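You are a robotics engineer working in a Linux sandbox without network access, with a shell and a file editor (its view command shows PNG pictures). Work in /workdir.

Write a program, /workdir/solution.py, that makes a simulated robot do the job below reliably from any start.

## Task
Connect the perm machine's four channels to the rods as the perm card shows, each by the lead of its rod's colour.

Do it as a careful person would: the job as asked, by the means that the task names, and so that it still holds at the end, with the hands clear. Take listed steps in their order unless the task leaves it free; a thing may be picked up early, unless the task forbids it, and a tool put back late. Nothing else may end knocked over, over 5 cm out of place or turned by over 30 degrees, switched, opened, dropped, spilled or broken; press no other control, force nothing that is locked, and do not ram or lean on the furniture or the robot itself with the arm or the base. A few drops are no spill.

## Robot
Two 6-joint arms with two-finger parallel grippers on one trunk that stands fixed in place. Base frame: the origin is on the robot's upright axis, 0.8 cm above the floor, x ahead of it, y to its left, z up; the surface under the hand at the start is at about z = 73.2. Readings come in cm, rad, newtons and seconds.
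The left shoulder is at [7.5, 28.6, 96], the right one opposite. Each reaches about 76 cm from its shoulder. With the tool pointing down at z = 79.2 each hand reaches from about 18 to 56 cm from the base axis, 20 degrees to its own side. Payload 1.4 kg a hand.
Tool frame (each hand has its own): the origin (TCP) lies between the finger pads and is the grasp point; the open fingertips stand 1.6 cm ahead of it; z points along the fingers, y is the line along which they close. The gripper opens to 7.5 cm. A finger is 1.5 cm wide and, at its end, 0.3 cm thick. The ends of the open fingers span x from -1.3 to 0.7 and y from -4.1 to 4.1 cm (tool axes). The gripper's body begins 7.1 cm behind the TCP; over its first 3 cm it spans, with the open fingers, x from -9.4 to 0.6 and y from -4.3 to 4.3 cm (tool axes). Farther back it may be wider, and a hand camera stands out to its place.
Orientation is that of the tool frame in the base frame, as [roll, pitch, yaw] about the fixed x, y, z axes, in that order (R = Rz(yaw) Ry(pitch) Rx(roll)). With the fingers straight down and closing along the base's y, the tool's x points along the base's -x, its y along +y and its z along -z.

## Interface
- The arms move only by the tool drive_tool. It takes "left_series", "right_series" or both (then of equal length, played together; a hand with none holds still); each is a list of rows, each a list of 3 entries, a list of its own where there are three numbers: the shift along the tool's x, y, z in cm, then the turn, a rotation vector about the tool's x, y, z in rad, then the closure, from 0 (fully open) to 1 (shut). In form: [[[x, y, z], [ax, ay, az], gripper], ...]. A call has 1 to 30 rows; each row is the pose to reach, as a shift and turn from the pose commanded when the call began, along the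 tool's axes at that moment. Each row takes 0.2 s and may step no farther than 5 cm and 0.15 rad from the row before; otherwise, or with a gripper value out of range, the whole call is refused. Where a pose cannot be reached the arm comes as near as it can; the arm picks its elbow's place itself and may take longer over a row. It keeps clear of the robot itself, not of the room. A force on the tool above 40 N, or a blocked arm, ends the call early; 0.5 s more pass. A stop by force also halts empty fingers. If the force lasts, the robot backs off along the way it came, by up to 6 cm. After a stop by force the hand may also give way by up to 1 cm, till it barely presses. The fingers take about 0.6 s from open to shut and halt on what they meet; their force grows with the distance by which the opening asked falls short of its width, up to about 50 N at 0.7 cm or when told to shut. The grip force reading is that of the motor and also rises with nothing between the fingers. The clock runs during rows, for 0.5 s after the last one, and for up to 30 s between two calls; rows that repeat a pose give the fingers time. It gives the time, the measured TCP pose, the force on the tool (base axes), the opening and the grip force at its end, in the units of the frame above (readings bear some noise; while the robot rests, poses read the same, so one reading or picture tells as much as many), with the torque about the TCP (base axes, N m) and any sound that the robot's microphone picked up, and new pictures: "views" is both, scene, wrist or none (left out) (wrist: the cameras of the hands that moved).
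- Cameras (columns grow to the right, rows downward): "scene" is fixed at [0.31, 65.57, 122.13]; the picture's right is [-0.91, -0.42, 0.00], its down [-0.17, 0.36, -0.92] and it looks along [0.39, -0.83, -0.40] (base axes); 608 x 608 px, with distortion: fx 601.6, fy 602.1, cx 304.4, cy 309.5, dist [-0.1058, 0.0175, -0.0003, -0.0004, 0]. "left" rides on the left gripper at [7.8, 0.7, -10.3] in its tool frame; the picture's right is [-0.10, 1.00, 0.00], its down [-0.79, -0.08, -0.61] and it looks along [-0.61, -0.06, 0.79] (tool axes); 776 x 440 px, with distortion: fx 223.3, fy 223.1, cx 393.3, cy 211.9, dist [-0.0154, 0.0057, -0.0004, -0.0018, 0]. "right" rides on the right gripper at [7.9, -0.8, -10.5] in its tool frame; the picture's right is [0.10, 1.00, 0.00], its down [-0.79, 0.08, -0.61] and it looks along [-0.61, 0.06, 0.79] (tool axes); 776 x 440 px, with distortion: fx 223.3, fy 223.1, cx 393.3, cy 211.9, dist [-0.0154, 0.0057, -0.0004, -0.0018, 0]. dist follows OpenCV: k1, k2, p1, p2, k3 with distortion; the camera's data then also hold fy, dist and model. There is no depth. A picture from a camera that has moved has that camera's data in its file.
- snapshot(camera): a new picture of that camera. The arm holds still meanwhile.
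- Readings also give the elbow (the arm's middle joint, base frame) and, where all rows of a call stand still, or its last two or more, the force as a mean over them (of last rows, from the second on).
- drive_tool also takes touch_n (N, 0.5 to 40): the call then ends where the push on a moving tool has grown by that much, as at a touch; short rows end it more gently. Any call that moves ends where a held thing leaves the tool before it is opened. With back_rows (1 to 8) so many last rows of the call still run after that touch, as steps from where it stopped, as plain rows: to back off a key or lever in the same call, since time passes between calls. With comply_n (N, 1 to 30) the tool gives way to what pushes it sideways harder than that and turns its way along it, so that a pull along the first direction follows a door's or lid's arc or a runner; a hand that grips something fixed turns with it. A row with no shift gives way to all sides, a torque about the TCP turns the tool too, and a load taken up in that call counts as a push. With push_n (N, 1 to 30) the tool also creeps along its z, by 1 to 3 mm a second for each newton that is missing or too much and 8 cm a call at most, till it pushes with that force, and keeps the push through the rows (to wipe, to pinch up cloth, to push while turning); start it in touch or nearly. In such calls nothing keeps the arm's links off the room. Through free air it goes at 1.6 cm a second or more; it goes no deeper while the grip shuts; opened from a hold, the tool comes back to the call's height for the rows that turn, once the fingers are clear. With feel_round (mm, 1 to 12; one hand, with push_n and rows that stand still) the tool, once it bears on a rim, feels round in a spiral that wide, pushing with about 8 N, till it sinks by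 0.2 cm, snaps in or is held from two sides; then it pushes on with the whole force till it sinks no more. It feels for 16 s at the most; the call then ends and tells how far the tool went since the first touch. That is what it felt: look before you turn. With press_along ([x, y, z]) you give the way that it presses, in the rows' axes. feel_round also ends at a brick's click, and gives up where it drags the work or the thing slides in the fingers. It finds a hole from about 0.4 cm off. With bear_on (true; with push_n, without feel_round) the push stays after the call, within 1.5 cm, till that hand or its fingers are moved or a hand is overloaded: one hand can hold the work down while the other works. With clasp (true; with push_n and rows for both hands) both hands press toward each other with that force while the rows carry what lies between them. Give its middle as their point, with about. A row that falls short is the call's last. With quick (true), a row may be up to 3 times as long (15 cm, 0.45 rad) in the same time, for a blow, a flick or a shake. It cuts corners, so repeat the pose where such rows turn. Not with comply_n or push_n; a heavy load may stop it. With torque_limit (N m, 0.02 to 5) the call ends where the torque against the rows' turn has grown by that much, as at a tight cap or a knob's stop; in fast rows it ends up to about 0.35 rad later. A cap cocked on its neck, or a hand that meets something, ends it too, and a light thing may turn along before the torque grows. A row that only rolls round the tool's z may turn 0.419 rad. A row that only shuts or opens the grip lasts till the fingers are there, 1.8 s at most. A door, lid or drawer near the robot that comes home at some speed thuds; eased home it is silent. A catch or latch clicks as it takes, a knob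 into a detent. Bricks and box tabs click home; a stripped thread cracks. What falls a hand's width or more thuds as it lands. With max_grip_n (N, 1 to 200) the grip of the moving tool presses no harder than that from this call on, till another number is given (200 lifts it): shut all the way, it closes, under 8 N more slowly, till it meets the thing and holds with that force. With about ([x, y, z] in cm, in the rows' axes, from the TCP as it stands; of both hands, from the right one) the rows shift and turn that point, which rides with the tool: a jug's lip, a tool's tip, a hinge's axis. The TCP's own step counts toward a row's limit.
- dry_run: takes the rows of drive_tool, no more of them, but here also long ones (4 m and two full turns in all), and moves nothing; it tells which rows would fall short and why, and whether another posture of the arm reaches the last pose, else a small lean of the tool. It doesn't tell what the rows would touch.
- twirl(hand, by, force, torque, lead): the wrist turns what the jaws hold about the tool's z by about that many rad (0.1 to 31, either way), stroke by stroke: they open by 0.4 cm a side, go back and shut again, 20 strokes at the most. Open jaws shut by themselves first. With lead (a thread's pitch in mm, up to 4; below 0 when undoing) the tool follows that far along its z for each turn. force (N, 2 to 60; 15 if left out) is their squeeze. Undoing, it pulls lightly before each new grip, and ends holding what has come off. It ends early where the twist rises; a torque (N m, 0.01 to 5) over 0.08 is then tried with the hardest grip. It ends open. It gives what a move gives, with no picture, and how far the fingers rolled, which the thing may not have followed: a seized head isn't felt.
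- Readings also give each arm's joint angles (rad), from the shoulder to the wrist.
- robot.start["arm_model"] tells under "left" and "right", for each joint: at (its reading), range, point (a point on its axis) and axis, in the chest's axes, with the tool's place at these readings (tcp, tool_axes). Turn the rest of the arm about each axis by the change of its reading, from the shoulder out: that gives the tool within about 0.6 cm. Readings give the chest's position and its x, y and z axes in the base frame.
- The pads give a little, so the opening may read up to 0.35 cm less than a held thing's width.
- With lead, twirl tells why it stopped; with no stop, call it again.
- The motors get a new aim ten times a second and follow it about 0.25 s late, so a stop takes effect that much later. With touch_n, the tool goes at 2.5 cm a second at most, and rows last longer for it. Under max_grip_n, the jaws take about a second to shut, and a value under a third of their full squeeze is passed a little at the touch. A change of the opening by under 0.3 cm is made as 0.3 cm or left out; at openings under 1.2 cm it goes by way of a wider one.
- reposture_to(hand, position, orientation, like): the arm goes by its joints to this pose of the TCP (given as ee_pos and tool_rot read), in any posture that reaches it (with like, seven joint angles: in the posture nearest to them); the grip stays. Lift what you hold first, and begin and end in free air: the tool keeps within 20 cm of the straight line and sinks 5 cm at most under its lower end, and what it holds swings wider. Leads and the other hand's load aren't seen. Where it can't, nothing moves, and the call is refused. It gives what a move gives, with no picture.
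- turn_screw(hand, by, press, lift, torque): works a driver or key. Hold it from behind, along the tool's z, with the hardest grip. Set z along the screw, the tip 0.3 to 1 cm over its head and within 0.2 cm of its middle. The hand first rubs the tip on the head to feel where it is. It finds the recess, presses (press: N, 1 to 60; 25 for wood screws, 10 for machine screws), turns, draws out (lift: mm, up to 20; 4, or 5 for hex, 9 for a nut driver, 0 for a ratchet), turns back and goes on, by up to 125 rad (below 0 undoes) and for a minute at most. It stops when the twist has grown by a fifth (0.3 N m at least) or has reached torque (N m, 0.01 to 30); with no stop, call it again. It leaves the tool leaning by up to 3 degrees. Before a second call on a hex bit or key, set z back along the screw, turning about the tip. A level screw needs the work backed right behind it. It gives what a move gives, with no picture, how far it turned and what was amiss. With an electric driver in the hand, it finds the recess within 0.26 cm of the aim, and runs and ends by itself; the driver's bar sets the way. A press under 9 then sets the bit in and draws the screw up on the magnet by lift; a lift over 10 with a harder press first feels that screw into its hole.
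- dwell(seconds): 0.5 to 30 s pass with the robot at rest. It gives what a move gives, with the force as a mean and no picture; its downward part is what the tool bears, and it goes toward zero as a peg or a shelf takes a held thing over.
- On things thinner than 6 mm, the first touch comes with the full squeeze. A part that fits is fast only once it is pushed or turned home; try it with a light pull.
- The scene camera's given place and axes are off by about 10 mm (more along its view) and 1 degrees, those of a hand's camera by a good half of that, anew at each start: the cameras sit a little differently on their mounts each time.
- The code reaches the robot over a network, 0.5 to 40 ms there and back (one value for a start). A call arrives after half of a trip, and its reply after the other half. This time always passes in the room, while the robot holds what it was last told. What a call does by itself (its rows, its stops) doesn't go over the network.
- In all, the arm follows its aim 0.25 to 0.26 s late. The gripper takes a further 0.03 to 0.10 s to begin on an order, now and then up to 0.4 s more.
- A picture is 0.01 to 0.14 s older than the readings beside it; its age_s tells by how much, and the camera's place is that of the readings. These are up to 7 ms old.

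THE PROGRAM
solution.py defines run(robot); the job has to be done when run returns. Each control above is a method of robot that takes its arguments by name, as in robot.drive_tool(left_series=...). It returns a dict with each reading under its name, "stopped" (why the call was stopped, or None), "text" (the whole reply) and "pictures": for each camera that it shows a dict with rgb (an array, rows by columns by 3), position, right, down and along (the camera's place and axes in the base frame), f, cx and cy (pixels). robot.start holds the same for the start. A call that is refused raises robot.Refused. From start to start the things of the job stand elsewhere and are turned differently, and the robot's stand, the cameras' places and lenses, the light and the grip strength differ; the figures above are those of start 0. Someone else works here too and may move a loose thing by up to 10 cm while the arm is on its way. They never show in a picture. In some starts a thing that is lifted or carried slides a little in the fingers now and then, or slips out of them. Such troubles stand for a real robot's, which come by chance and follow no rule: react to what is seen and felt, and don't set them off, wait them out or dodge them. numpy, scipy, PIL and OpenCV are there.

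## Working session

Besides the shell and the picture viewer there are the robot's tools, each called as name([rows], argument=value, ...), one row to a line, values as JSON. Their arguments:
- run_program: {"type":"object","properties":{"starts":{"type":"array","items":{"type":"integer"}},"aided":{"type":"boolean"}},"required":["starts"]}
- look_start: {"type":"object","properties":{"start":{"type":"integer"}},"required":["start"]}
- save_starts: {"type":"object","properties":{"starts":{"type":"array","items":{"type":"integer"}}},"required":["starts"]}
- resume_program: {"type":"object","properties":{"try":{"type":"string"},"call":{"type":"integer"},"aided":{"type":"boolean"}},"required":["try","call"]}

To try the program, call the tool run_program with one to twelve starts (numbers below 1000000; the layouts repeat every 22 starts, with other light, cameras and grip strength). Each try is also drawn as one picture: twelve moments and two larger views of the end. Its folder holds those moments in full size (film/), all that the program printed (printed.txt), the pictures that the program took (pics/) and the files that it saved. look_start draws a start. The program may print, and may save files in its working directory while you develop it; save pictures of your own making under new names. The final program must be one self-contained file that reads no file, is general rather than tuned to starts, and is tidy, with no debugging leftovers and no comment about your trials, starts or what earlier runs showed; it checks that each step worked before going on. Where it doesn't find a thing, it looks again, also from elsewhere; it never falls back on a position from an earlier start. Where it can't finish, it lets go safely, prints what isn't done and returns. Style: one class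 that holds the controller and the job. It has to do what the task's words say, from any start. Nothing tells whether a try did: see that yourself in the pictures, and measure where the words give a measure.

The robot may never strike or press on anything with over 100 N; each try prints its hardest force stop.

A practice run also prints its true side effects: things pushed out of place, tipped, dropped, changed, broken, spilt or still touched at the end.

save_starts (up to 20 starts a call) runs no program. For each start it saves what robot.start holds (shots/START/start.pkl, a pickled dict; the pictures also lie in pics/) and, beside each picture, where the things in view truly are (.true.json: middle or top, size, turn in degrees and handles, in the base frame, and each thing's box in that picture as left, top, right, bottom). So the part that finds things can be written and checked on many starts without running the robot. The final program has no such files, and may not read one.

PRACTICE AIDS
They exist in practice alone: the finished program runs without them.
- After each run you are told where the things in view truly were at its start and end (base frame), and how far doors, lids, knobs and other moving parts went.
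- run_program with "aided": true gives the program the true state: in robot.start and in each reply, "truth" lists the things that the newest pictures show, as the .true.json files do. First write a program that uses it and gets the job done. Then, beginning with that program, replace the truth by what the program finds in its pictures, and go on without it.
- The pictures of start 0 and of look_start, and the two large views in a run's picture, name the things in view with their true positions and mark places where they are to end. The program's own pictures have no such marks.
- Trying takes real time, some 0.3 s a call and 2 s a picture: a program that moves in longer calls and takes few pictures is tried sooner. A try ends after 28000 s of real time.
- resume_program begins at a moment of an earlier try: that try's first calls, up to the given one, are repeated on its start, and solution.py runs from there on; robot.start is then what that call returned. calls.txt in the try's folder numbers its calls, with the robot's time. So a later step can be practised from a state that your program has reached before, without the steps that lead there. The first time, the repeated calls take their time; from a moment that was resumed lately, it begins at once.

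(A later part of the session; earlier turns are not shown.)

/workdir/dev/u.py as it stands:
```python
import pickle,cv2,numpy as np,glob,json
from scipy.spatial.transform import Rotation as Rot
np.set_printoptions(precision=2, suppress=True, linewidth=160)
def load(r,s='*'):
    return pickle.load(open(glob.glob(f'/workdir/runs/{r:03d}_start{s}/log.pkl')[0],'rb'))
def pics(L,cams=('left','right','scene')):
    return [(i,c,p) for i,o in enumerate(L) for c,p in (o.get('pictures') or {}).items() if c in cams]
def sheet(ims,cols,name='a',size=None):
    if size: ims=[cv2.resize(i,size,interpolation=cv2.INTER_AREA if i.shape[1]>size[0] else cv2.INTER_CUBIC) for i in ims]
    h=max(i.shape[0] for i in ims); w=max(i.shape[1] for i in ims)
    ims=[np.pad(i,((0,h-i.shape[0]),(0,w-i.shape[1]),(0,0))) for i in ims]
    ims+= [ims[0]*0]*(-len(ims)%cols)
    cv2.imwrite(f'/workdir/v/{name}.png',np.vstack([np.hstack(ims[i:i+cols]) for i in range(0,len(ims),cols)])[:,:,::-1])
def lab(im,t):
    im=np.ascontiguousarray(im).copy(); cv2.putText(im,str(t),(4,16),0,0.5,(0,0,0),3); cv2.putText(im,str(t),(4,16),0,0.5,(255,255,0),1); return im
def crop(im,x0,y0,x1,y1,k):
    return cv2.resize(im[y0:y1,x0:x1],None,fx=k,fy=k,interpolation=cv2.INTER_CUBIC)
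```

View /workdir/v/a.png

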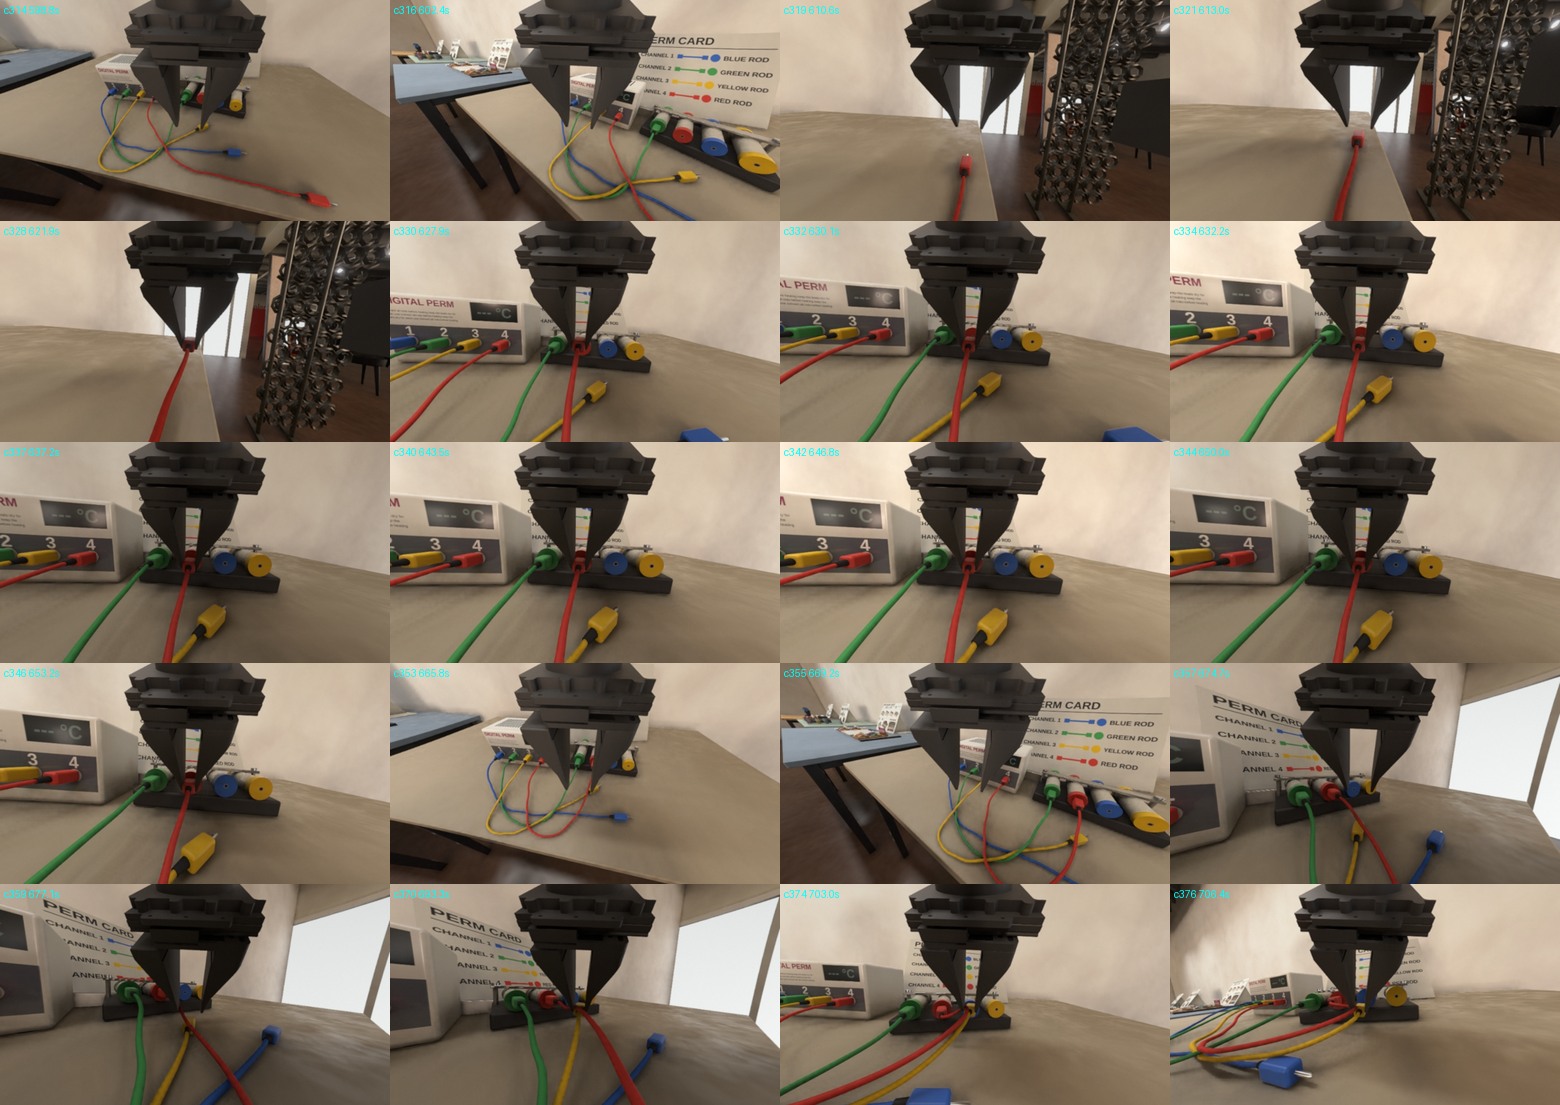

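```bash
cd /workdir; sed -n 1660,1883p solution.py
```

```text
    # ------------------------------------------------------------------ plugging in

    def pin_place(self, hand, socket):
        """Where the held plug's tip is from the mouth of a socket: depth, left and up."""
        tip = place(self.hand_pose(hand), place(self.pose("held"), PIN_TIP))
        return place(invert(self.pose(socket[0])), tip) - SOCKETS[socket[1]]

    def aim(self, socket, depth, aside=(0, 0)):
        plug = compose(self.socket_pose(socket, depth), (np.array([0, *aside]), np.eye(3)))
        return compose(plug, invert(self.pose("held")))

    def line_up(self, hand, socket, aside):
        """Bring the held plug's tip to just before a socket."""
        if norm(self.pin_place(hand, socket)) > 4:
            far, near = (shifted(self.aim(socket, depth), 2.5 * UP) for depth in (-3.5, -1.9))
            self.carry(hand, near if self.reach(hand, far) is None else far)
        lead, seen = np.zeros(2), -np.inf
        for number in range(12):
            shot = self.observe(hand)
            if socket[0] in shot.units or number - seen > 3:  # from close by, cords may hide it for a few looks
                seen = number
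                if not self.refind_unit(shot, socket[0]):
                    raise Trouble(f"the {socket[0]} doesn't show")
            tip = self.pin_place(hand, socket)
            shot.backdrop = socket[0] if tip[0] > -2.6 and norm(tip[1:]) < .8 else None
            self.check_hold(shot)
            tip = self.pin_place(hand, socket)
            miss = tip[1:] - aside
            if tip[0] > -1 and norm(miss) < .1 + .025 * number:
                return
            if tip[0] > -1:
                lead -= .4 * np.clip(miss, -.3, .3)
            at_home = place(self.aim(socket, HOME_DEPTH), self.hand_points(HELD_OPENING))
            if self.clearance(at_home) < -.1 or at_home[:, 2].min() < self.state[TABLE] + 1:
                raise Trouble("the plug lies badly in the fingers")
            depth = -.55 if -2.6 < tip[0] < -1 and norm(miss) < .8 else -1.9
            move = self.travel if norm(tip) > 7 else self.slide
            if not move(hand, self.aim(socket, depth, aside + lead)):
                raise Trouble("the plug didn't get to its socket")
        raise Trouble("the plug doesn't line up with its socket")

    def press(self, hand, socket, force, rock, rest, circle=0., rows=12):
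        """Push the plug along its socket while rocking it about the pin, or circling with the tip."""
        arm, motors = self.arms[hand], self.motors(hand)
        depth = self.pin_place(hand, socket)[0]
        seat = self.socket_pose(socket, depth + .1 * np.sign(force))
        seat = np.array([*seat[0][:2], rest[0][2]]), axes_of(heading(seat) - heading(rest)) @ rest[1]
        pivot = PIN_TIP - [max(depth, 0) / 2, 0, 0]
        ramp = np.minimum(np.arange(1, rows + 1) / 5, 1)[:, None]
        loads, path = arm.load + ramp * (force * self.push_torques(hand, motors, socket) - arm.load), []
        for row, arm.load in enumerate(loads, 1):
            round_way = np.array([0, np.cos(row * np.pi / 3), np.sin(row * np.pi / 3)]) * min(1, (rows - row) / 3)
            lean = turn(np.radians(rock) * round_way)
            plug = compose(seat, (pivot - lean @ pivot + circle * round_way, lean))
            reached = self.reach(hand, compose(plug, invert(self.pose("held"))), motors, 0)
            motors = motors if reached is None else reached
            path.append(motors)
        self.follow(hand, path, 1, False, loads / STIFFNESS)

    def gauge(self, hand, socket, before):
        """The pin's depth; the unit may have gone along with the hand since that was at `before`."""
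        shot = self.look(hand)
        shot.backdrop = unit = socket[0]
        self.check_hold(shot)
        stood = self.pose(unit)
        moved = self.hand_pose(hand)[0] - before[0]
        mouth = place(stood, SOCKETS[socket[1]]) + moved * [1, 1, 0]
        guesses = [(mouth - axes @ SOCKETS[socket[1]], axes)
                   for axes in (axes_of(heading(stood) + yaw) for yaw in (0, .08, -.08))]
        self.pursue(shot, unit, [stood] + guesses)
        return self.pin_place(hand, socket)[0]

    def shove(self, hand, socket, force, rock, rest):
        """Press, then measure the pin's depth."""
        before = self.hand_pose(hand)
        self.press(hand, socket, force, rock, rest)
        return self.gauge(hand, socket, before)

    def enter(self, hand, socket, aside, rest):
        """Feel the lined-up pin into its socket; True if it has gone in."""
        self.slide(hand, self.aim(socket, .35, aside), 1.5, 1, False)
        first = self.shove(hand, socket, 3, 1, rest)
        for circle in (.15, .3):
            self.press(hand, socket, 4, 1.5, rest, circle)
            if self.shove(hand, socket, 8, 2, rest) > min(first + .18, .55):
                return True
        return False

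    def push_home(self, hand, socket, aside=None):
        """Work a plug in until it snaps, or draw it out if it won't. With `aside` it is only lined up so far."""
        unit, arm, earlier = socket[0], self.arms[hand], len(self.sounds)
        rest, standing = self.socket_pose(socket, HOME_DEPTH), self.state[SLOTS[unit]].copy()
        try:
            depth = 0.
            for force, rock in PUSHES if aside is None or self.enter(hand, socket, aside, rest) else ():
                depth = self.shove(hand, socket, force, rock, rest)
                if self.sounds.rfind("snap", earlier) > self.sounds.rfind("pop", earlier):
                    self.press(hand, socket, min(force, 14), 1, rest, rows=6)
                    self.press(hand, socket, 0, 0, rest, rows=6)
                    self.snapped.add(socket)
                    return True
                if depth < .25:
                    break
            self.press(hand, socket, 0, 0, rest, rows=6)
            pushed_to = self.socket_pose(socket, 0)[0]
            for force in (3, 5, 7, 9, 11) if aside or socket not in self.snapped else ():
                if depth > .3 and norm(self.socket_pose(socket, 0)[0] - pushed_to) < 2.5:
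                    depth = self.shove(hand, socket, -force, 2, rest)
            if depth > .3:
                raise Trouble("the plug sticks in its socket without a snap")
            return False
        finally:
            self.ease_off(hand, self.motors(hand) + arm.sag, 3)
            standing[[0, 1, 3]] = self.state[SLOTS[unit]][[0, 1, 3]]
            self.assume(unit, standing, STANDING_SPREAD)

    def plug_in(self, hand, socket):
        """Put the held plug into a socket, aiming a little higher or lower if the pin misses."""
        for aside in ((0, 0), (0, .2), (0, -.2)):
            self.line_up(hand, socket, aside)
            if self.push_home(hand, socket, aside):
                return
            self.slide(hand, self.aim(socket, -2), 3)
        raise Trouble("the plug didn't go home")

    # ------------------------------------------------------------------ the job

    def perform(self, step):
        """Take a step's plug and lay it on its spot, plug it in, or push it home where it sticks."""
        hand, socket = step.hand, step.socket
        self.attempts.append((step, step.plug.pose[0]))
        if step.tow:
            return self.tow(step)
        if socket in self.seated:
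            del self.seated[socket]
            self.pushed.append(socket)
            self.pick(hand, step.plug, grip(*DIRECT))
            if not self.push_home(hand, socket):
                raise Trouble("the plug has left its socket")
        else:
            self.pick(hand, step.plug, grip(*step.way))
            self.slide(hand, shifted(self.hand_pose(hand), 4 * UP), hold=3, learn=False)
            self.check_hold(self.observe(hand), .15)
            if step.spot and step.pin:
                self.free_lead(step)
            if step.spot:
                return self.put_down(hand, step.spot)
            self.plug_in(hand, socket)
        self.let_go(hand, 1.5)
        self.seated[socket] = HOME_DEPTH

    def recover(self, step):
        """After a step has failed, leave its plug in the socket or on the table and lift the hand clear."""
        hand = step.hand
        if self.holding == hand and self.opening(hand) > HELD_OPENING - .4:
            tip = self.pin_place(hand, step.socket)
            if .3 < tip[0] < 3 and norm(tip[1:]) < 1:
                self.seated[step.socket] = tip[0]
            else:
                below = level(compose(self.hand_pose(hand), self.pose("held")))
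                below[0][2] = self.state[TABLE] + PLUG_HALF[2]
                for spot in filter(None, (self.staging(step, below), below)):
                    with suppress(Trouble):
                        return self.put_down(hand, spot)
        self.let_go(hand)

    def next_step(self, troubled):
        """Look round, the more closely after trouble, and choose what to do; None if there is nothing."""
        if troubled or len(self.seated) == 8 or self.choose_push():
            self.inspect()
        step = self.choose_push()
        for views in (4, 8) if troubled else (1, 3, 8):
            if step is None and len(self.seated) < 8:
                step = self.choose(self.scan(views))
        return step

    def wire(self):
        """Go on step by step until every plug is home or nothing more can be done."""
        troubled = False
        while len(self.attempts) < MOST_STEPS:
            step = self.next_step(troubled)
            if step is None and (troubled or len(self.seated) == 8):
                return
            troubled = step is None
            try:
                if step:
                    self.perform(step)
            except Trouble as trouble:
                print(f"The {step.plug.colour} lead: {trouble}.")
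                self.recover(step)
                troubled = True

    def report(self):
        if not self.card:
            print("Not done: no lead is connected.")
            return
        wanting = [socket for colour in self.card for socket in self.open_sockets(colour)]
        for socket in wanting:
            print(f"Not done: the {self.colour_of(socket)} lead isn't plugged into the {socket[0]}.")
        if self.doubtful():
            print("Not sure: a plug may not be quite home.")
        elif not wanting:
            print("Done: the four channels are connected to the rods as the card shows.")

    def work(self):
        try:
            self.survey()
            self.wire()
        except (Trouble, self.robot.Refused) as trouble:
            print(f"Stopped: {trouble}.")
        self.finish()

    def finish(self):
        """Take the hands clear and say how the job stands."""
        if self.holding:
            self.let_go(self.holding)
        for hand in sorted(self.at_work):
            with suppress(Trouble):
                self.park(hand)
        self.report()


def run(robot):
    PermJob(robot).work()
```

```bash
cd /workdir; sed -n 1166,1431p solution.py
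```

```text
    # ------------------------------------------------------------------ planning

    def sockets(self, colour):
        return [("machine", self.card.index(colour)), ("holder", self.rods.index(colour))]

    def colour_of(self, socket):
        return (self.card if socket[0] == "machine" else self.rods)[socket[1]]

    def open_sockets(self, colour):
        return [socket for socket in self.sockets(colour) if socket not in self.seated]

    def socket_pose(self, socket, depth):
        """The pose of a plug whose pin is this deep in a socket."""
        return compose(self.pose(socket[0]), self.seat(socket[1], PIN - depth))

    def push_torques(self, hand, motors, socket):
        """The joint torques for each newton of push along a socket."""
        return self.jacobian(hand, motors, (2, 0, -3.6))[:3].T @ self.pose(socket[0])[1][:, 0] / 100

    def serving_cost(self, hand, socket):
        """How awkward it is for a hand to push a plug into a socket that may yield; infinite if it can't."""
        motors = self.reach(hand, compose(self.socket_pose(socket, HOME_DEPTH + 3), grip(*DIRECT)), margin=.12)
        before = compose(self.socket_pose(socket, -2), grip(*DIRECT))
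        if motors is None or motors[2] < .55 or self.reach(hand, before, motors) is None:
            return np.inf
        pushing = motors + 22 * self.push_torques(hand, motors, socket) / STIFFNESS
        low, high = self.arms[hand].limits
        if (pushing < low + .1).any() or (pushing > high - .1).any():
            return np.inf
        return motors[0] ** 2 + 3 * max(0, .9 - motors[2])

    def grasp_cost(self, hand, pose, hold, plug, care=1):
        """How risky it is to take a plug in this pose with this hold; infinite if the hand can't."""
        target, margin = compose(pose, hold), .04 + .05 * care
        points = place(target, self.hand_points(gape(hold)))
        gap = self.clearance(points)
        if gap < .05 + .3 * care or place(target, HOUSING)[:, 2].min() < self.state[TABLE] + .3:
            return np.inf
        if care and self.clearance(np.linspace(pose[0], place(target, self.arms[hand].camera[0]) + 6 * UP, 12)) < -.3:
            return np.inf
        motors = self.reach(hand, target, margin=margin)
        if motors is None or motors[2] < .4 * care or self.reach(hand, shifted(target, 6 * UP), motors, margin) is None:
            return np.inf
        box = -PLUG_HALF - [BOOT, 0, 0], PLUG_HALF + [PIN, 0, 0]
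        others = [box_distance(place(invert(other.pose), points), *box).min()
                  for other in self.loose if other is not plug]
        return .5 / gap + 2 * np.clip(.5 - min(others, default=1), 0, 1)

    def tried(self, plug, hand, way):
        """The cost of doing again what has been done with a plug in about this place."""
        return sum(.15 + 1.2 * ((old.hand, old.way) == (hand, way)) for old, where in self.attempts
                   if old.plug.colour == plug.colour and norm(where - plug.pose[0]) < 4)

    def drawn_out(self, step):
        """How far the plug of a pinned lead has to go for all the lead to lie before the units."""
        before, outward = (15, 8) if step.plug is step.pin.plug else (20, 27)
        origin, axes = step.plug.pose
        y = origin[1] + outward * (1 if step.socket[0] == "machine" else -1)
        return np.array([max(31, self.bench()[0] - before), y, origin[2]]), axes

    def staging(self, step, near):
        """The handiest clear spot near a pose from which a step's plug can go to its socket, or None."""
        plug, middle = step.plug, self.bench()
        spots = lattice(np.arange(max(30, middle[0] - 20), middle[0] + 4, 2.), middle[1] + np.arange(-38, 39, 2.),
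                        np.radians(np.arange(-100, 101, 20)))
        ahead = np.c_[np.cos(spots[:, 2]), np.sin(spots[:, 2])]
        aside = ahead[:, ::-1] * [-1, 1]
        room = np.min([self.room((spots[:, :2] + x * ahead + y * aside)[None])[0]
                       for x, y in ((-2, 0), (0, -1), (0, 1), (2, 0))], 0)
        moves = spots[:, :2] - near[0][:2]
        turning = abs((spots[:, 2] - heading(near) + np.pi) % (2 * np.pi) - np.pi)
        along = moves @ near[1][:2, 0]
        costs = .7 * turning + .04 * norm(moves) + .05 * np.maximum(-along, 0) + np.maximum(1.5 - room, 0)
        if len(self.open_sockets(plug.colour)) == 2 and any(unit != step.socket[0] for unit, _ in self.seated):
            costs += .15 * np.maximum(along - 2, 0)  # the other plug would be drawn under seated ones
        costs += .2 * np.maximum(8 - self.before_units(spots * [1, 1, 0] + self.state[TABLE] * UP), 0)
        margin = self.on_table(spots)
        costs += np.where(margin > 0, .1 * np.maximum(4 - margin, 0), np.inf)
        for socket in self.seated:
            arch = place(self.socket_pose(socket, HOME_DEPTH), lattice((-3, -6, -9), [0], [0]))[:, :2]
            costs += .5 * np.maximum(6 - norm((spots[:, :2] - 2 * ahead)[:, None] - arch).min(1), 0)
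            if self.colour_of(socket) == plug.colour:
                costs[norm(spots[:, :2] - 5 * ahead - arch[1]) > CORD - 10] = np.inf
        for old, _ in self.attempts:
            if old.spot and old.socket == step.socket and old is not step:
                costs += .4 * (abs(spots[:, 2] - heading(old.spot)) < .1)  # it has sprung back from there
        servers = [hand for hand in SIDE if self.serving_cost(hand, step.socket) < np.inf]
        for i in np.argsort(costs)[:900]:
            origin = np.array([*spots[i, :2], self.state[TABLE] + PLUG_HALF[2]])
            poses = [(origin, axes_of(spots[i, 2] + spring)) for spring in (.4, -.4, 0)]
            if costs[i] < np.inf and any(
                    abs(spots[i, 2] - self.bearing(hand, origin)) < 1.75
                    and all(self.grasp_cost(hand, pose, grip(*DIRECT), plug) < .4 for pose in poses)
                    for hand in servers) and self.grasp_cost(step.hand, poses[2], grip(*step.way[:2]), plug, 1.3) < .6:
                return poses[2]
        return None

    def bearing(self, hand, point):
        outward = point - self.arms[hand].points[0]
        return np.arctan2(outward[1], outward[0])

    def ends(self, colour):
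        """A lead's loose plugs, each with its socket: the left plug goes to the machine."""
        sockets = self.open_sockets(colour)
        plugs = sorted((plug for plug in self.loose if plug.colour == colour), key=lambda plug: -plug.quality)
        plugs = sorted(plugs[:len(sockets)], key=lambda plug: -plug.pose[0][1])
        if len(plugs) == 1 and len(sockets) == 2 and plugs[0].pose[0][1] < self.bench()[1]:
            sockets = sockets[1:]
        return list(zip(plugs, sockets))

    def covering_cost(self, plug, socket):
        """How much a cord that arches out of this socket would be in the way to the other loose plugs."""
        mouth = place(self.pose(socket[0]), SOCKETS[socket[1]])
        inward = -1 if socket[0] == "machine" else 1
        span = 20
        if len(self.open_sockets(plug.colour)) == 1:
            span = 3 + np.ptp([place(self.pose(unit), SOCKETS[index])[1] for unit, index in self.sockets(plug.colour)])
        cost = 0
        for other, (behind, weights) in itertools.product(self.loose, ((0, (8, 4, 4, 2)), (11, (3.5, 1.2, 1.2, 0)))):
            before, inside = (place(other.pose, [-behind, 0, 0]) - mouth)[:2] * [-1, inward]
            if other is not plug and inside < span:
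                cost += np.clip(1 + inside / 5, 0, 1) * np.interp(before, (4, 8, 12, 24 - .7 * behind), weights)
        return cost

    def burdened(self, plug):
        """Whether another lead lies across a plug so that its own plug would be carried along."""
        return any(other.colour in plug.beneath and norm(other.pose[0] - plug.pose[0]) < 13 for other in self.loose)

    def pinning(self, colour):
        """The unit that stands on a loose lead, the plug beside it, and how far in the cord lies; or None."""
        ends = self.ends(colour)
        for plug, (unit, _) in ends:
            cord = place(invert(self.pose(unit)), np.linspace(ends[0][0].pose[0], ends[-1][0].pose[0], 90))
            depth = cord[abs(cord[:, 1]) < UNIT_WIDTH / 2, 0].max(initial=-1)
            if depth > 0 and self.before_units(plug.pose[0]) < 0:
                return SimpleNamespace(unit=unit, plug=plug, depth=depth)
        return None

    def tipping_pose(self, hand, unit):
        """Where a hand takes the holder by its outer rod's cap, or leans on the top of the machine's front."""
        pose = level(self.pose(unit))
        if unit == "holder":
            return compose(pose, shifted(grip(35), SOCKETS[-1] + [1, 0, 0]))
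        skew = np.clip(np.degrees(self.bearing(hand, pose[0]) - heading(pose)), -35, 35)
        return compose(pose, shifted(grip(70, skew=skew), [.3, 0, UNIT_HEIGHT[unit] - 2.1]))

    def options(self, plug, socket):
        """The best ways to go on with a plug: into its socket, or first to a spot where that can be done.

        A cord on which a unit stands is freed before all else; a plug close under the sockets is moved early.
        """
        covering, pin = self.covering_cost(plug, socket) + 5 * self.burdened(plug), self.pinning(plug.colour)
        under = min(norm(place(self.pose(unit), SOCKETS)[:, :2] - plug.pose[0][:2]).min() for unit in UNITS)
        detour = -4 if pin and pin.plug is plug else np.interp(under, (6, 8), (.5, 2 + covering))
        detours = dict.fromkeys(SIDE, detour)
        helped = [hand for hand in SIDE if pin and pin.depth > 1.5 and self.reach(
            OTHER[hand], shifted(self.tipping_pose(OTHER[hand], pin.unit), [2, 0, 2])) is not None]
        detours.update({hand: -16 if pin.plug is plug else -10 for hand in helped})
        ways = [(covering + self.serving_cost(hand, socket), hand, DIRECT) for hand in SIDE]
        for hand, *way in itertools.product(SIDE, (0, 20, 35), (False, True), (0, 20, -20), (0, 30, -30)):
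            awkward = np.abs(way) @ [.005, 0, .05, .05] + .3 * self.bearing(hand, plug.pose[0]) ** 2
            ways.append((detours[hand] + awkward, hand, tuple(way)))
        steps = [new_step(cost + self.tried(plug, hand, way) + .3 * (hand not in self.at_work),
                          hand, plug, socket, way, pin=hand in helped and pin) for cost, hand, way in ways]
        feasible = []
        for step in sorted(steps, key=lambda step: (step.way != DIRECT, step.cost)):
            step.cost += self.grasp_cost(step.hand, plug.pose, grip(*step.way), plug)
            feasible += [step] * bool(step.cost < np.inf)
            if len(feasible) == 8:
                break
        return feasible

    def strains(self, start, goal):
        """Whether fingers that sweep over the table from start to goal could pull a connected lead taut."""
        for colour in COLOURS:
            boots = np.array([self.socket_pose(socket, -2)[0] for socket in self.sockets(colour)])
            if not self.open_sockets(colour) and norm(boots - start).sum() < CORD < norm(boots - goal).sum():
                return True
        return False

    def hauls(self, cord, length):
        """Paths for a piece of cord that draw the plug which lies this far ahead to its place, best first."""
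        shift = -np.clip(length + 3, 9, 16) * cord[1][:, 0]
        shift[0] = max(30, min(cord[0][0] + shift[0], self.bench()[0] - 14)) - cord[0][0]
        return [[shifted(cord, part * shift + height * UP) for height in (2, .5)] for part in (1, .8, .6)]

    def hoists(self, cord, pivot, unit):
        """Paths for a piece of cord, round its lead's other end, that lift a hanging plug and lay it by a unit."""
        radius, side = .95 * norm(cord[0] - pivot), 1 if unit == "machine" else -1
        along, paths = axes_of(side * np.pi / 2), []
        for ahead, before in ((.05, 9), (-.2, 9), (-.2, 12)):
            high = pivot + radius * np.array([ahead, .35 * side, .91]), axes_of(0, -.45) @ along
            back = np.clip(pivot[0] - self.bench()[0] + before, 0, .9 * radius)
            x, y = pivot[:2] + [-back, side * np.sqrt((.95 * radius) ** 2 - back ** 2)]
            paths.append([high, (np.array([x, y, self.state[TABLE] + 2]), along)])
        return paths

    def tows(self, socket, end, shots, cost):
        """The best way, if any, to bring a plug into the open by its cord; `end` is where it was seen, or None."""
        self.colour = self.colour_of(socket)
        others = [plug.pose for plug, _ in self.ends(self.colour)]
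        others += [self.socket_pose(other, 0) for other in self.sockets(self.colour) if other != socket]
        start = others[0][0]
        pieces = [piece for height in (.3, 1, 1.7) for piece in self.cord_pieces(shots, self.state[TABLE] + height)
                  if norm(piece[0] - start) < CORD + 3]
        if pieces and end is None:
            end = self.hidden_end(pieces, start)
        steps, hanging = [], end is None
        if hanging:
            end = min((piece[0] for piece in pieces), key=lambda point: point[0], default=None)
        for piece in pieces:
            pose = facing(piece, piece[0] - start if hanging else end - piece[0])
            cord, length = SimpleNamespace(colour=self.colour, pose=pose), norm(end - piece[0])
            paths = self.hoists(pose, start, socket[0]) if hanging else self.hauls(pose, length)
            risk = cost + .1 * abs(length - 7 * (not hanging)) + 3 * self.crowding(shots, pose)
            paths = [path for path in paths if not self.strains(pose[0], path[-1][0])]
            for (rank, path), hand, *way in itertools.product(enumerate(paths), SIDE, (20, 0, 40), (False, True)):
                steps.append(new_step(risk + .2 * rank + self.tried(cord, hand, way), hand, cord, socket, way, path))
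        for step in sorted(steps, key=lambda step: step.cost)[:400]:
            if all(self.grasp_cost(step.hand, pose, grip(*step.way), None) < .6
                   for pose in [step.plug.pose] + step.tow):
                return [step]
        return []

    def choose(self, shots):
        """The best next step; None if there is none, or if it takes more shots to tell."""
        steps = []
        for colour in self.card:
            found = {socket: plug for plug, socket in self.ends(colour)}
            for socket in self.open_sockets(colour):
                if socket in found:
                    options = self.options(found[socket], socket)
                    if not options and len(shots) < 3:
                        return None
                    steps += options or self.tows(socket, found[socket].pose[0], shots, 2)
                elif colour in self.glimpses:
                    steps += self.tows(socket, self.glimpses[colour][1], shots, 12)
                else:
                    steps += self.tows(socket, None, shots, -3)
        for number, step in enumerate(sorted(steps, key=lambda step: step.cost)):
            if step.way == DIRECT or step.tow:
                return step
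            step.spot = number < 25 and self.staging(step, self.drawn_out(step) if step.pin else step.plug.pose)
            if step.spot:
                return step
        return None

    def doubtful(self):
        """The sockets whose plugs may not be home: they stand out, never snapped, or may have popped out."""
        pops = self.sounds.count("pop")
        wanting = len(self.seated) > self.sounds.count("snap") - pops
        return [socket for socket, depth in self.seated.items()
                if depth < SHALLOW or wanting and (pops or socket not in self.snapped)]

    def choose_push(self):
        """A step that pushes the likeliest of those plugs once more, or None."""
        steps = []
        for socket, hand in itertools.product(self.doubtful(), SIDE):
            depth = self.seated[socket]
            plug = SimpleNamespace(colour=self.colour_of(socket), pose=level(self.socket_pose(socket, depth)))
            cost = 5 * depth + self.serving_cost(hand, socket) + self.tried(plug, hand, DIRECT)
            tries = 1 if socket in self.snapped and depth >= SHALLOW else 3
            if cost < np.inf and self.pushed.count(socket) < tries:
                steps.append(new_step(cost, hand, plug, socket))
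        return min(steps, key=lambda step: step.cost, default=None)
```

```bash
cd /workdir; sed -n 916,1007p solution.py; sed -n 1061,1131p solution.py; cat dev/mk.py; cat dev/off.py | head -80; ls src
```

```text
    def filled(self, shot, camera):
        """How much of a plug's body has its colour, for a camera in the plug's frame."""
        body = lattice(np.linspace(-1, 1, 6), (-.4, 0, .4), (-.4, 0, .4))
        return sample(shot.masks[self.colour], self.project(shot, camera, body)).mean()

    def cord_end(self, shot, pose):
        """How much the back of a plug in this pose looks like a dark boot with a cord."""
        camera = compose(invert(pose), self.camera(shot))
        boot = self.project(shot, camera, lattice((-1.9, -2.1, -2.3), (-.15, 0, .15), [.1]))
        body = self.project(shot, camera, lattice((-.8, 0, .8), [0], [0]))
        dark = 1 - sample(shot.rgb, boot).max(1).mean() / (sample(shot.rgb, body).max(1).mean() + 1)
        cord = self.project(shot, camera, lattice((-2.8, -3.2, -3.6), np.linspace(-.4, .4, 7), [-.1]))
        return np.clip(dark, -.2, .6) * 2 + sample(shot.masks[self.colour], cord).reshape(3, -1).max(1).mean()

    def overlying(self, shot, plug):
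        """The colours of the leads that hide part of a plug or of the first stretch of its cord."""
        along, across = np.arange(-5.2, PLUG_HALF[0], .15), np.arange(-10, 11) / 10
        strip = place(plug.pose, lattice(along, across, [0])).reshape(len(along), -1, 3)
        shown = {colour: sample(mask, self.project(shot, self.camera(shot), strip))
                 for colour, mask in shot.masks.items()}
        hidden = (shown.pop(plug.colour).sum(1) < 2.5) | (along > -PLUG_HALF[0])
        return {colour for colour, rows in shown.items() if rows[hidden][:, across == 0].sum() > 1.5}

    def cross_check(self, plug, shots):
        """Follow the line of sight to a plug in the other shots: it may be none, or hang over a cord."""
        self.colour = plug.colour
        sight = self.camera(plug.shot)[0] - plug.pose[0]
        line = plug.pose[0] + np.arange(0, 6, .15)[:, None] * sight / sight[2]
        thickness = np.array([self.thickness(shot, line) for shot in shots])
        votes = np.where(thickness < 0, 0, np.minimum(thickness, .8) - .25).sum(0)
        best = votes.argmax()
        witnesses = [shot for shot, row in zip(shots, thickness) if row[best] > .3]
        if plug.quality and votes[0] > max(0, votes[best] - .12 * len(witnesses)):
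            return
        plug.quality = 0.
        known = any(old.colour == plug.colour and norm(old.pose[0] - line[best]) < 2 for old in self.loose)
        if known or self.clearance(line[[best]]) < .3:
            return
        if votes[best] > self.glimpses.get(plug.colour, [0])[0]:
            self.glimpses[plug.colour] = votes[best], line[best]
        if len(witnesses) > 1 and votes[best] > .5:
            witnesses.sort(key=lambda shot: norm(self.camera(shot)[0] - line[best]))
            plug.pose, plug.quality = self.measure_raised_plug(witnesses[:4], line[best])

    def measure_raised_plug(self, shots, middle):
        """The pose of a plug in any attitude whose body several shots show here, and how well it shows."""
        def score(axes):
            self.assume_pose("plug", (middle, axes), RAISED_SPREAD)
            return sum(self.best_shift(shot, "plug", lattice(*[(-.3, 0, .3)] * 3), 2)[1]
                       + .2 * self.cord_end(shot, (middle, axes)) for shot in shots)

        attitudes = lattice(np.arange(16) * np.pi / 8, (-.4, 0, .4, .8, 1.2))
        self.assume_pose("plug", (middle, max((axes_of(*angles) for angles in attitudes), key=score)), RAISED_SPREAD)
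        saved, matches = (self.state.copy(), self.covariance.copy()), []
        for shot in shots * 2:
            self.loosen("plug", [.1, .1, .1, .03, .03, .03])
            result = self.fit(shot, "plug", radii=(4, 3, 2))
            matches.append(result.match * self.accept(result, .45))
        pose, match = unrolled(self.pose("plug")), np.sort(matches[len(shots):])[-2]
        self.state, self.covariance = saved
        return pose, match / 100 * (match > .6)

    def cord_pieces(self, shots, z):
        """Poses along the cord of the current colour, where it runs fairly straight at about this height."""
        points, votes = TABLE_GRID + z * UP, 0
        for shot in shots:
            thickness = self.thickness(shot, points)
            votes += np.where(thickness < 0, 0, np.where(ndimage.maximum_filter(thickness, 3) > 0, 1, -1))
        cord, pieces = points[votes > len(shots) / 5], []
        for point in cord[::len(cord) // 200 + 3]:
            near = cord[norm(cord - point) < 2]
            if len(near) > 20 and all(norm(near.mean(0) - old[0]) > .6 for old in pieces):
                spread, ways = np.linalg.eigh(np.cov(near[:, :2].T))
                if spread[1] > 4 * spread[0]:
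                    pieces.append((near.mean(0), axes_of(np.arctan2(ways[1, 1], ways[0, 1]))))
        return pieces

    def hidden_end(self, pieces, start):
        """Where an unseen plug may be, going by its cord from the other end; None if that leaves the table."""
        points = np.array([origin for origin, _ in pieces])
        tail = points[norm(points - start).argmax()]
        behind = points[abs(norm(points - tail) - 4) < 2]
        way = (tail - (behind.mean(0) if len(behind) else start)) * [1, 1, 0]
        return tail + 7 * way / norm(way) if self.on_table(tail[None])[0] > 2.5 else None

    def crowding(self, shots, pose):
        """The share of the shots that agree on another lead where the fingers would come down on a piece of cord."""
        sweep = place(pose, lattice(np.arange(-2, 2.1, .4), np.arange(-2, 2.1, .4), np.arange(-.8, 4, .4)))
        pixels = [self.project(shot, self.camera(shot), sweep) for shot in shots]
        return max(np.mean([sample(shot.masks[colour], at) for shot, at in zip(shots, pixels)], 0).max()
                   for colour in COLOURS if colour != self.colour)

    def bench(self):
        """The point on the table between the two units' fronts."""
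        return (self.pose("machine")[0] + self.pose("holder")[0]) / 2

    def scan_views(self):
        """Shots of the table, one after another: before the units, beside them, then of what was only glimpsed."""
        first = min(self.at_work, default="left")
        other = OTHER[first]
        frame = self.bench() * [.5, 1, 1] + [9, 0, 0], np.eye(3)
        for hand, x, y, z, yaw, tilt in (
                (first, 0, 8, 15, 0, 8), (first, 0, -6, 13, -25, 22), (first, 11, 4, 15, -15, 12),
                (first, 0, 26, 14, 15, 10), (first, 17, 33, 16, -20, 30), (other, 0, 20, 14, 0, 8),
                (other, 17, 33, 16, -20, 30), (other, 6, 2, 14, -30, 15)):
            yield self.view(hand, frame, x, y * SIDE[hand], z, yaw * SIDE[hand], tilt)
        for _, point in [self.glimpses[colour] for colour in self.lacking() if colour in self.glimpses][:2]:
            hand = "left" if point[1] > 0 else "right"
            for yaw, tilt in ((0, 30), (.6, 20), (-.6, 20)):
                yield self.view(hand, (point, axes_of(self.bearing(hand, point) + yaw)), -6, 0, 14, 0, tilt)

    def lacking(self):
        """The leads with a loose plug that hasn't been found."""
        return [colour for colour in self.card if len(self.ends(colour)) < len(self.open_sockets(colour))]

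    def scan(self, least):
        """Look over the table from at least so many places, and on until the units and loose plugs are found."""
        wanted = [colour for colour in COLOURS if self.open_sockets(colour)]
        shots, sightings, missing, covered = [], [], UNITS, np.zeros(TABLE_GRID.shape[:2], bool)
        for number, shot in enumerate(self.scan_views(), 1):
            if shot:
                shots.append(shot)
                missing = [unit for unit in missing if not self.refind_unit(shot, unit)]
                sightings += self.spot_plugs(shot, wanted)
                pixels = self.project(shot, self.camera(shot), TABLE_GRID + (self.state[TABLE] + .3) * UP)
                covered |= sample(sum(shot.masks.values()) * self.clear_view(shot, units=True), pixels) > .4
            if number >= least:
                self.gather(sightings, shots)
                if not self.lacking() and not missing:
                    break
        self.table_points += [plug.pose[0] for plug in self.loose if plug.quality > .01]
        self.cords = cv2.distanceTransform(np.uint8(~covered), cv2.DIST_L2, 5) * CELL
        return shots

    def gather(self, sightings, shots):
        """List the loose plugs, each by its best sighting."""
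        self.loose, self.glimpses = [], {}
        for sighting in sorted(sightings, key=lambda plug: -plug.quality):
            plug = SimpleNamespace(**vars(sighting))
            if len(shots) > 2:
                self.cross_check(plug, shots)
            plug.beneath = self.overlying(plug.shot, plug)
            del plug.shot
            if self.seen_close and same_plug(plug, self.seen_close):
                plug.pose = self.seen_close.pose
            if plug.quality and not any(same_plug(plug, old) for old in self.loose):
                self.loose.append(plug)

    def room(self, points):
        """How far points on the table lie from the nearest lead."""
        return sample(self.cords, (points[..., :2] - TABLE_GRID[0, 0, :2]) / CELL)

    def on_table(self, points):
        """How far points lie within the part of the table's top where things have been seen to rest."""
        borne = np.vstack(self.table_points + [place(self.pose(unit), self.unit_box(unit)) for unit in UNITS])
        edges = ConvexHull(np.vstack([borne[:, :2] + beside for beside in ((0, 0), (3, 15), (3, -15))])).equations
        return -(points[:, :2] @ edges[:, :2].T + edges[:, 2]).max(1)

    def before_units(self, points):
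        """How far points lie before the front of the nearer unit."""
        machine, holder = (place(invert(self.pose(unit)), points) for unit in UNITS)
        return -np.where(norm(machine) < norm(holder), machine[..., 0], holder[..., 0])

"""mk.py final | mk.py EXP [rundir call]"""
import sys,glob,pickle,zlib,base64
src=''.join(open(f).read() for f in sorted(glob.glob('/workdir/src/[0-9]*.py')))
if sys.argv[1]=='final':
    out=''.join(l for l in src.splitlines(True) if not l.rstrip().endswith('#D'))
else:
    saved=None
    if len(sys.argv)>2:
        log=pickle.load(open(f'/workdir/runs/{sys.argv[2]}/log.pkl','rb'))
        saved=base64.b64encode(zlib.compress(pickle.dumps([e for e in log if e[0]=='mark' and e[1]==int(sys.argv[3])][-1][2])))
    exp='def experiment(job):\n    job.work()\n' if sys.argv[1]=='dev' else open(f'/workdir/dev/{sys.argv[1]}.py').read()
    out=src+open('/workdir/dev/wrap.py').read()+f'\n\nSAVED={saved!r}\n'+exp
compile(out,'s','exec'); open('/workdir/solution.py','w').write(out); print(len(out.splitlines()),'lines')
from u import *
import types,time
def module():
    m=types.ModuleType('sol'); exec(compile(''.join(open(f).read() for f in sorted(glob.glob('/workdir/src/[0-9]*.py'))),'sol','exec'),m.__dict__); return m
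S=module()
class Fake:
    def __init__(s,start): s.start=start
    def snapshot(s,camera): return s.now
def overlay(job,shot,frame,state=None,k=4,pad=15):
    state=job.state if state is None else state
    P,n,t,_=job.outlines(shot,frame,state); uv=job.project(shot,job.camera(shot,frame,state),P)
    if not len(uv): uv=np.array([[388,200.]])
    x0,y0=np.maximum(uv.min(0)-pad,0).astype(int); x1,y1=(uv.max(0)+pad).astype(int)
    im=crop(np.clip(shot.rgb,0,255).astype(np.uint8),x0,y0,x1,y1,k)
    for u in uv: cv2.circle(im,tuple(((u-[x0,y0]+.5)*k).astype(int)),1,(255,0,255),-1)
    return im[::-1,::-1]
class Run:
    def __init__(s,r,st='*'):
        s.dir=sorted(glob.glob(f'/workdir/runs/{r:03d}_start{st}'))[0]; s.log=pickle.load(open(s.dir+'/log.pkl','rb'))
        s.shots=[e for e in s.log if e[0]=='shot']; s.moves=[e for e in s.log if e[0]=='move']
        fs=[f for f in glob.glob(s.dir+'/pics/*.png') if 'scene' not in f]
        s.files=sorted(fs,key=lambda f:int(f.split('/')[-1].split('_')[0]))[-len(s.shots):]
    def rgb(s,i): return cv2.imread(s.files[i])[:,:,::-1]
    def at(s,i):
        _,n,meta,d=s.shots[i]; job=S.PermJob.__new__(S.PermJob); job.__dict__.update(pickle.loads(pickle.dumps(d)))
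        job.robot=Fake(None); job.robot.now={'pictures':{meta['hand']:dict(rgb=s.rgb(i),f=meta['focal'][0],fy=meta['focal'][1],cx=meta['centre'][0],cy=meta['centre'][1],dist=meta['dist'])}}
        job.note=print; job.mark=print
        for a in job.arms.values():
            if not hasattr(a,'grey'): a.grey=np.array([1.15,.98,.88])*400; a.lash=np.zeros(6)
        return job,job.look(meta['hand'])
    def show(s,idx,cols=6,box=None,k=2,name='a'):
        if box is None: sheet([lab(cv2.resize(s.rgb(i)[::-1,::-1],None,fx=k/4,fy=k/4,interpolation=cv2.INTER_AREA),i) for i in idx],cols,name)
        else: sheet([lab(crop(np.ascontiguousarray(s.rgb(i)[::-1,::-1]),*box,k),i) for i in idx],cols,name)
NEAR=(310,180,470,320)
00_head.py
10_arm.py
15_travel.py
20_filter.py
30_pictures.py
40_leads.py
50_survey.py
60_plan.py
70_handle.py
80_job.py
```

```bash
cd /workdir; cp solution.py dev/final_v7.py; cd dev; python mk.py dev; cat wrap.py; cat steps.py; grep -n "#D" ../src/*.py | cut -c1-200; ls ../runs/*/log.pkl | sed 's/.*runs.//; s/.log.pkl//' | tr '\n' ' '
```

```text
1983 lines


import pickle, copy, time, traceback
np.set_printoptions(precision=2, suppress=True, linewidth=200)


class Tap:
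    def __init__(s, robot):
        s.r = robot; s.start = robot.start; s.Refused = robot.Refused; s.n = 0

    def __getattr__(s, name):
        def call(**kw):
            s.n += 1
            return getattr(s.r, name)(**kw)
        return call


class Dev(PermJob):
    seen_close = None

    def __init__(s, robot, saved=None):
        s.log = []; s.text = []; s.npic = 0
        if saved:
            s.__dict__.update(saved); s.robot = Tap(robot); s.robot.n = saved['calls']
        else:
            super().__init__(Tap(robot))
        s.mark('start')

    def frozen(s):
        d = {k: v for k, v in s.__dict__.items() if k not in ('robot', 'log', 'text', 'npic')}
        d['reading'] = {k: v for k, v in s.reading.items() if k != 'pictures'}
        d['calls'] = s.robot.n
        return copy.deepcopy(d)

    def note(s, *a):
        s.text.append(f"[c{s.robot.n} p{s.npic - 1} {s.reading['time_s']:.0f}s] " + ' '.join(f'{x:.2f}' if isinstance(x, (float, np.floating)) else str(x) for x in a))

    def mark(s, tag):
        s.note('MARK', tag); s.log.append(('mark', s.robot.n, s.frozen()))

    def look(s, hand):
        shot = super().look(hand); s.npic += 1
        d = s.frozen(); d.pop('cords', None)
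        s.log.append(('shot', s.robot.n, {k: v for k, v in shot.__dict__.items() if k not in ('rgb', 'smooth', 'masks')}, d))
        return shot

    def take(s, reply):
        super().take(reply)
        if reply.get('stopped') or 'out of reach' in reply['text']:
            s.note('STOP', reply.get('stopped'), [k for k in reply if 'reach' in k])
        extra = {k: v for k, v in reply.items() if 'sound' in k or 'hear' in k}
        if extra: s.note('SOUND', extra)
        s.log.append(('move', s.robot.n, {k: v for k, v in reply.items() if k not in ('pictures',)},
                      {h: (a.command.copy(), a.sag.copy(), a.friction.copy()) for h, a in s.arms.items()}))

    def save(s):
        pickle.dump(s.log, open('log.pkl', 'wb')); open('notes.txt', 'w').write('\n'.join(s.text) + '\n')


def run(robot):
    job = Dev(robot, SAVED and pickle.loads(__import__('zlib').decompress(__import__('base64').b64decode(SAVED))))
    try:
        experiment(job)
    except Exception:
        job.note(traceback.format_exc()); print(traceback.format_exc()[-600:])
    finally:
        job.save()
import sys,glob,re
for d in sorted(glob.glob(f'/workdir/runs/{int(sys.argv[1]):03d}_start{sys.argv[2] if len(sys.argv)>2 else "*"}')):
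    o=d.split('/')[-1]+':'
    for l in open(d+'/notes.txt'):
        h=re.match(r'\[(c\d+) (p-?\d+)',l); h=h and h.group(1)+h.group(2)
        if '] STEP' in l:
            m=re.search(r"\('(\w)\w+', '(\w)\w+', \((.*?)\)\) \('(\w)\w+', (\d)",l)
            if m: o+=f" {m[1]}{m[2].upper()}{m[4]}{m[5]}"+('' if m[3].startswith('45') else '~'+m[3].replace(', False, ','f').replace(', True, ','b'))
            else: o+=f' TOW{h}'
        elif 'TROUBLE' in l: o+=f" [{h} {l.split('TROUBLE ')[1].strip()}]"
        elif 'SOUND' in l: s=l.split("'")[3]; o+='✓' if s=='snap' else f'<{s} {h}>'
        elif 'STOP' in l: o+=f"<{'blk' if 'blocked' in l else 'force' if 'limit' in l else 'reach' if 'None' in l else 'LEFT TOOL' if 'left the tool' in l else l.split('STOP')[1][:90]} {h}>"
        elif 'REFIT' in l: o+=f'(h {h})'
        elif 'NOTE raised' in l: o+='' if o.endswith('^') else '^'
        elif 'TESTDROP' in l: o+=f'<DROP {h}>'
        elif 'NOTE tow' in l or 'NOTE relax' in l: pass
        elif 'NOTE haul' in l: o+='H'
        elif 'NO STEP' in l or 'Error' in l or 'Trouble' in l or 'NOTE' in l: o+=' !!'+l.strip()[:120]
    print(o[:1300])
../src/15_travel.py:67:        self.note("NOTE relax", self.arms[hand].command - self.motors(hand))  #D
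../src/40_leads.py:9:        self.note("pursue", np.array([r.match for r in results]))  #D
../src/40_leads.py:147:            self.note("NOTE raised", plug.colour, plug.pose[0], np.degrees(Rotation.from_matrix(plug.pose[1]).as_euler("ZYX")), plug.quality * 100, len(witnesses))  #D
../src/50_survey.py:124:        self.note("scan", len(shots), " ".join(f"{p.colour[0]}({p.pose[0][0]:.1f},{p.pose[0][1]:.1f},{np.degrees(heading(p.pose)):.0f})" for p in self.loose), shot and shot.uni
../src/50_survey.py:165:        self.note("depth", socket, result.count, result.match, filled, shift[0], place(invert(seat), self.pose("plug", getattr(result, "state", None))[0]))  #D
../src/70_handle.py:10:            self.note("settle", miss @ level(pose)[1])  #D
../src/70_handle.py:28:        self.note("finger place", blocked, along)  #D
../src/70_handle.py:42:            self.note("hover", plug.pose[0] - before[0], np.degrees(heading(plug.pose) - heading(before)))  #D
../src/70_handle.py:57:        self.note("plug", result.count, result.match, result.surprise, getattr(result, "state", self.state)[SLOTS["plug"]])  #D
../src/70_handle.py:66:        self.note("width", self.opening(hand), self.reading[hand + "_finger_force"])  #D
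../src/70_handle.py:105:        self.note("REFIT" if best else "held", results[best].count, results[best].match, results[0].match, self.state[SLOTS["held"]], shot.opening)  #D
../src/70_handle.py:113:            self.note("NOTE haul", short, self.reading[hand + "_force"])  #D
../src/70_handle.py:153:            self.note("cord", near[norm(near - pose[0]).argmin()] - pose[0])  #D
../src/70_handle.py:157:        self.note("cord width", self.opening(hand), self.look(hand) and "")  #D
../src/70_handle.py:163:            self.note("towed", self.opening(hand), self.reading[hand + "_force"], self.look(hand) and "")  #D
../src/70_handle.py:205:            self.note("heave", force, crept, self.state[SLOTS[unit]], self.reading[hand + "_force"], self.motors(hand)[2])  #D
../src/70_handle.py:221:        self.mark("at unit")  #D
../src/70_handle.py:236:            self.note("drawn", self.hand_pose(step.hand)[0], far[0], self.look(helper) and "")  #D
../src/70_handle.py:269:            self.note("line up", tip)  #D
../src/70_handle.py:313:        self.note("gauge", self.pin_place(hand, socket), "unit", self.state[SLOTS[unit]][:3], np.degrees(self.state[SLOTS[unit]][3:]), "F", self.reading[hand + "_force"])  #D
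../src/70_handle.py:319:        self.note("press", force)  #D
../src/70_handle.py:365:            self.mark("lined up")  #D
../src/80_job.py:6:        self.note("STEP", (step.plug.colour, hand, step.way), socket, step.cost, step.plug.pose[0], step.spot and (step.spot[0], round(np.degrees(heading(step.spot)))))  #D
../src/80_job.py:9:            self.note("NOTE tow")  #D
../src/80_job.py:12:            self.note("NOTE push again", self.seated[socket])  #D
../src/80_job.py:59:            self.mark("step")  #D
../src/80_job.py:68:                self.note("TROUBLE", trouble)  #D
../src/80_job.py:84:        print("seated", len(self.seated), "steps", len(self.attempts), self.sounds.replace("snap", "s"), np.array(list(self.seated.values())))  #D
003_start0 005_start0 006_start0 006_start13 006_start3 007_start0 008_start0 009_start0 010_start0 011_start0 011_start2 012_start0 012_start13 012_start19 012_start21 012_start3 012_start4 012_start5 012_start8 013_start1 013_start13 013_start21 013_start8 014_start13 014_start21 015_start13 015_start21 016_start21 017_start21 018_start21 019_start21 020_start21 021_start21 022_start21 023_start13 023_start2 023_start21 023_start6 023_start7 023_start9 024_start100 024_start124 024_start147 024_start170 024_start193 024_start216 024_start240 024_start242 024_start54 024_start77 025_start240 026_start122 026_start262 026_start66 026_start67 026_start69 026_start70 026_start71 026_start74 026_start79 026_start85 026_start87 026_start99 027_start101 027_start109 027_start131 027_start144 027_start68 027_start72 027_start73 027_start75 027_start76 027_start80 028_start76 029_start76 030_start73 031_start131 032_start310 032_start312 032_start314 032_start315 032_start318 032_start321 032_start323 032_start324 032_start325 032_start326 032_start328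 032_start329 033_start329 034_start329 035_start329 036_start329 037_start310 038_start343 038_start351 038_start352 038_start353 038_start355 038_start357 038_start360 038_start373 039_start353 040_start11 040_start12 040_start14 040_start19 040_start9 041_start1 041_start11 041_start2 041_start4 041_start6 041_start7 042_start397 042_start398 042_start400 042_start402 042_start403 042_start406 042_start407 042_start410 042_start411 042_start412 042_start415 042_start416 
```

run_program(starts=[453])

```text
start 453: the program ran to its end; ended at 850 s after 474 calls; force stops 0; side effects: none; picture: runs/045_start453/film.png
truly, at the start (base frame, cm): red lead middle [37.3, -12.5, 73.9]; red plug middle [40.5, 10.5, 74.3], turned 172.0 degrees; red plug middle [33.8, -35.6, 74.3], turned 172.0 degrees; blue lead middle [43.4, -12.0, 73.9]; blue plug middle [46.8, 11.0, 74.3], turned 171.0 degrees; blue plug middle [39.8, -35.0, 74.3], turned 171.0 degrees; yellow lead middle [52.9, -29.3, 74.0]; yellow plug middle [49.1, -6.4, 74.4], turned -170.0 degrees; yellow plug middle [56.6, -52.3, 74.3], turned -170.0 degrees; green lead middle [49.2, -17.3, 73.9]; green plug middle [52.4, 5.8, 74.3], turned 172.0 degrees; green plug middle [45.9, -40.3, 74.3], turned 172.0 degrees; perm rod holder middle [59.2, -30.9, 77.1], turned -101.0 degrees; perm machine middle [62.0, -6.4, 79.5], turned -94.0 degrees
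truly, at the end (base frame, cm): red lead middle [42.1, -19.8, 75.6]; red plug middle [54.9, -13.5, 77.9], turned 88.0 degrees; red plug middle [53.4, -28.6, 77.8], turned -96.0 degrees; blue lead middle [45.9, -15.7, 76.3]; blue plug middle [55.4, 0.8, 77.8], turned 89.0 degrees; blue plug middle [53.0, -33.3, 77.8], turned -96.0 degrees; yellow lead middle [44.0, -22.5, 75.5]; yellow plug middle [55.0, -8.7, 77.8], turned 88.0 degrees; yellow plug middle [52.5, -38.1, 77.8], turned -96.0 degrees; green lead middle [43.1, -14.0, 75.3]; green plug middle [55.2, -3.9, 77.8], turned 88.0 degrees; green plug middle [54.0, -23.8, 77.8], turned -96.0 degrees
Done: the four channels are connected to the rods as the card shows.
seated 8 steps 12 ssssssss [1.28 1.38 1.34 1.26 1.31 1.24 1.31 1.32]
```

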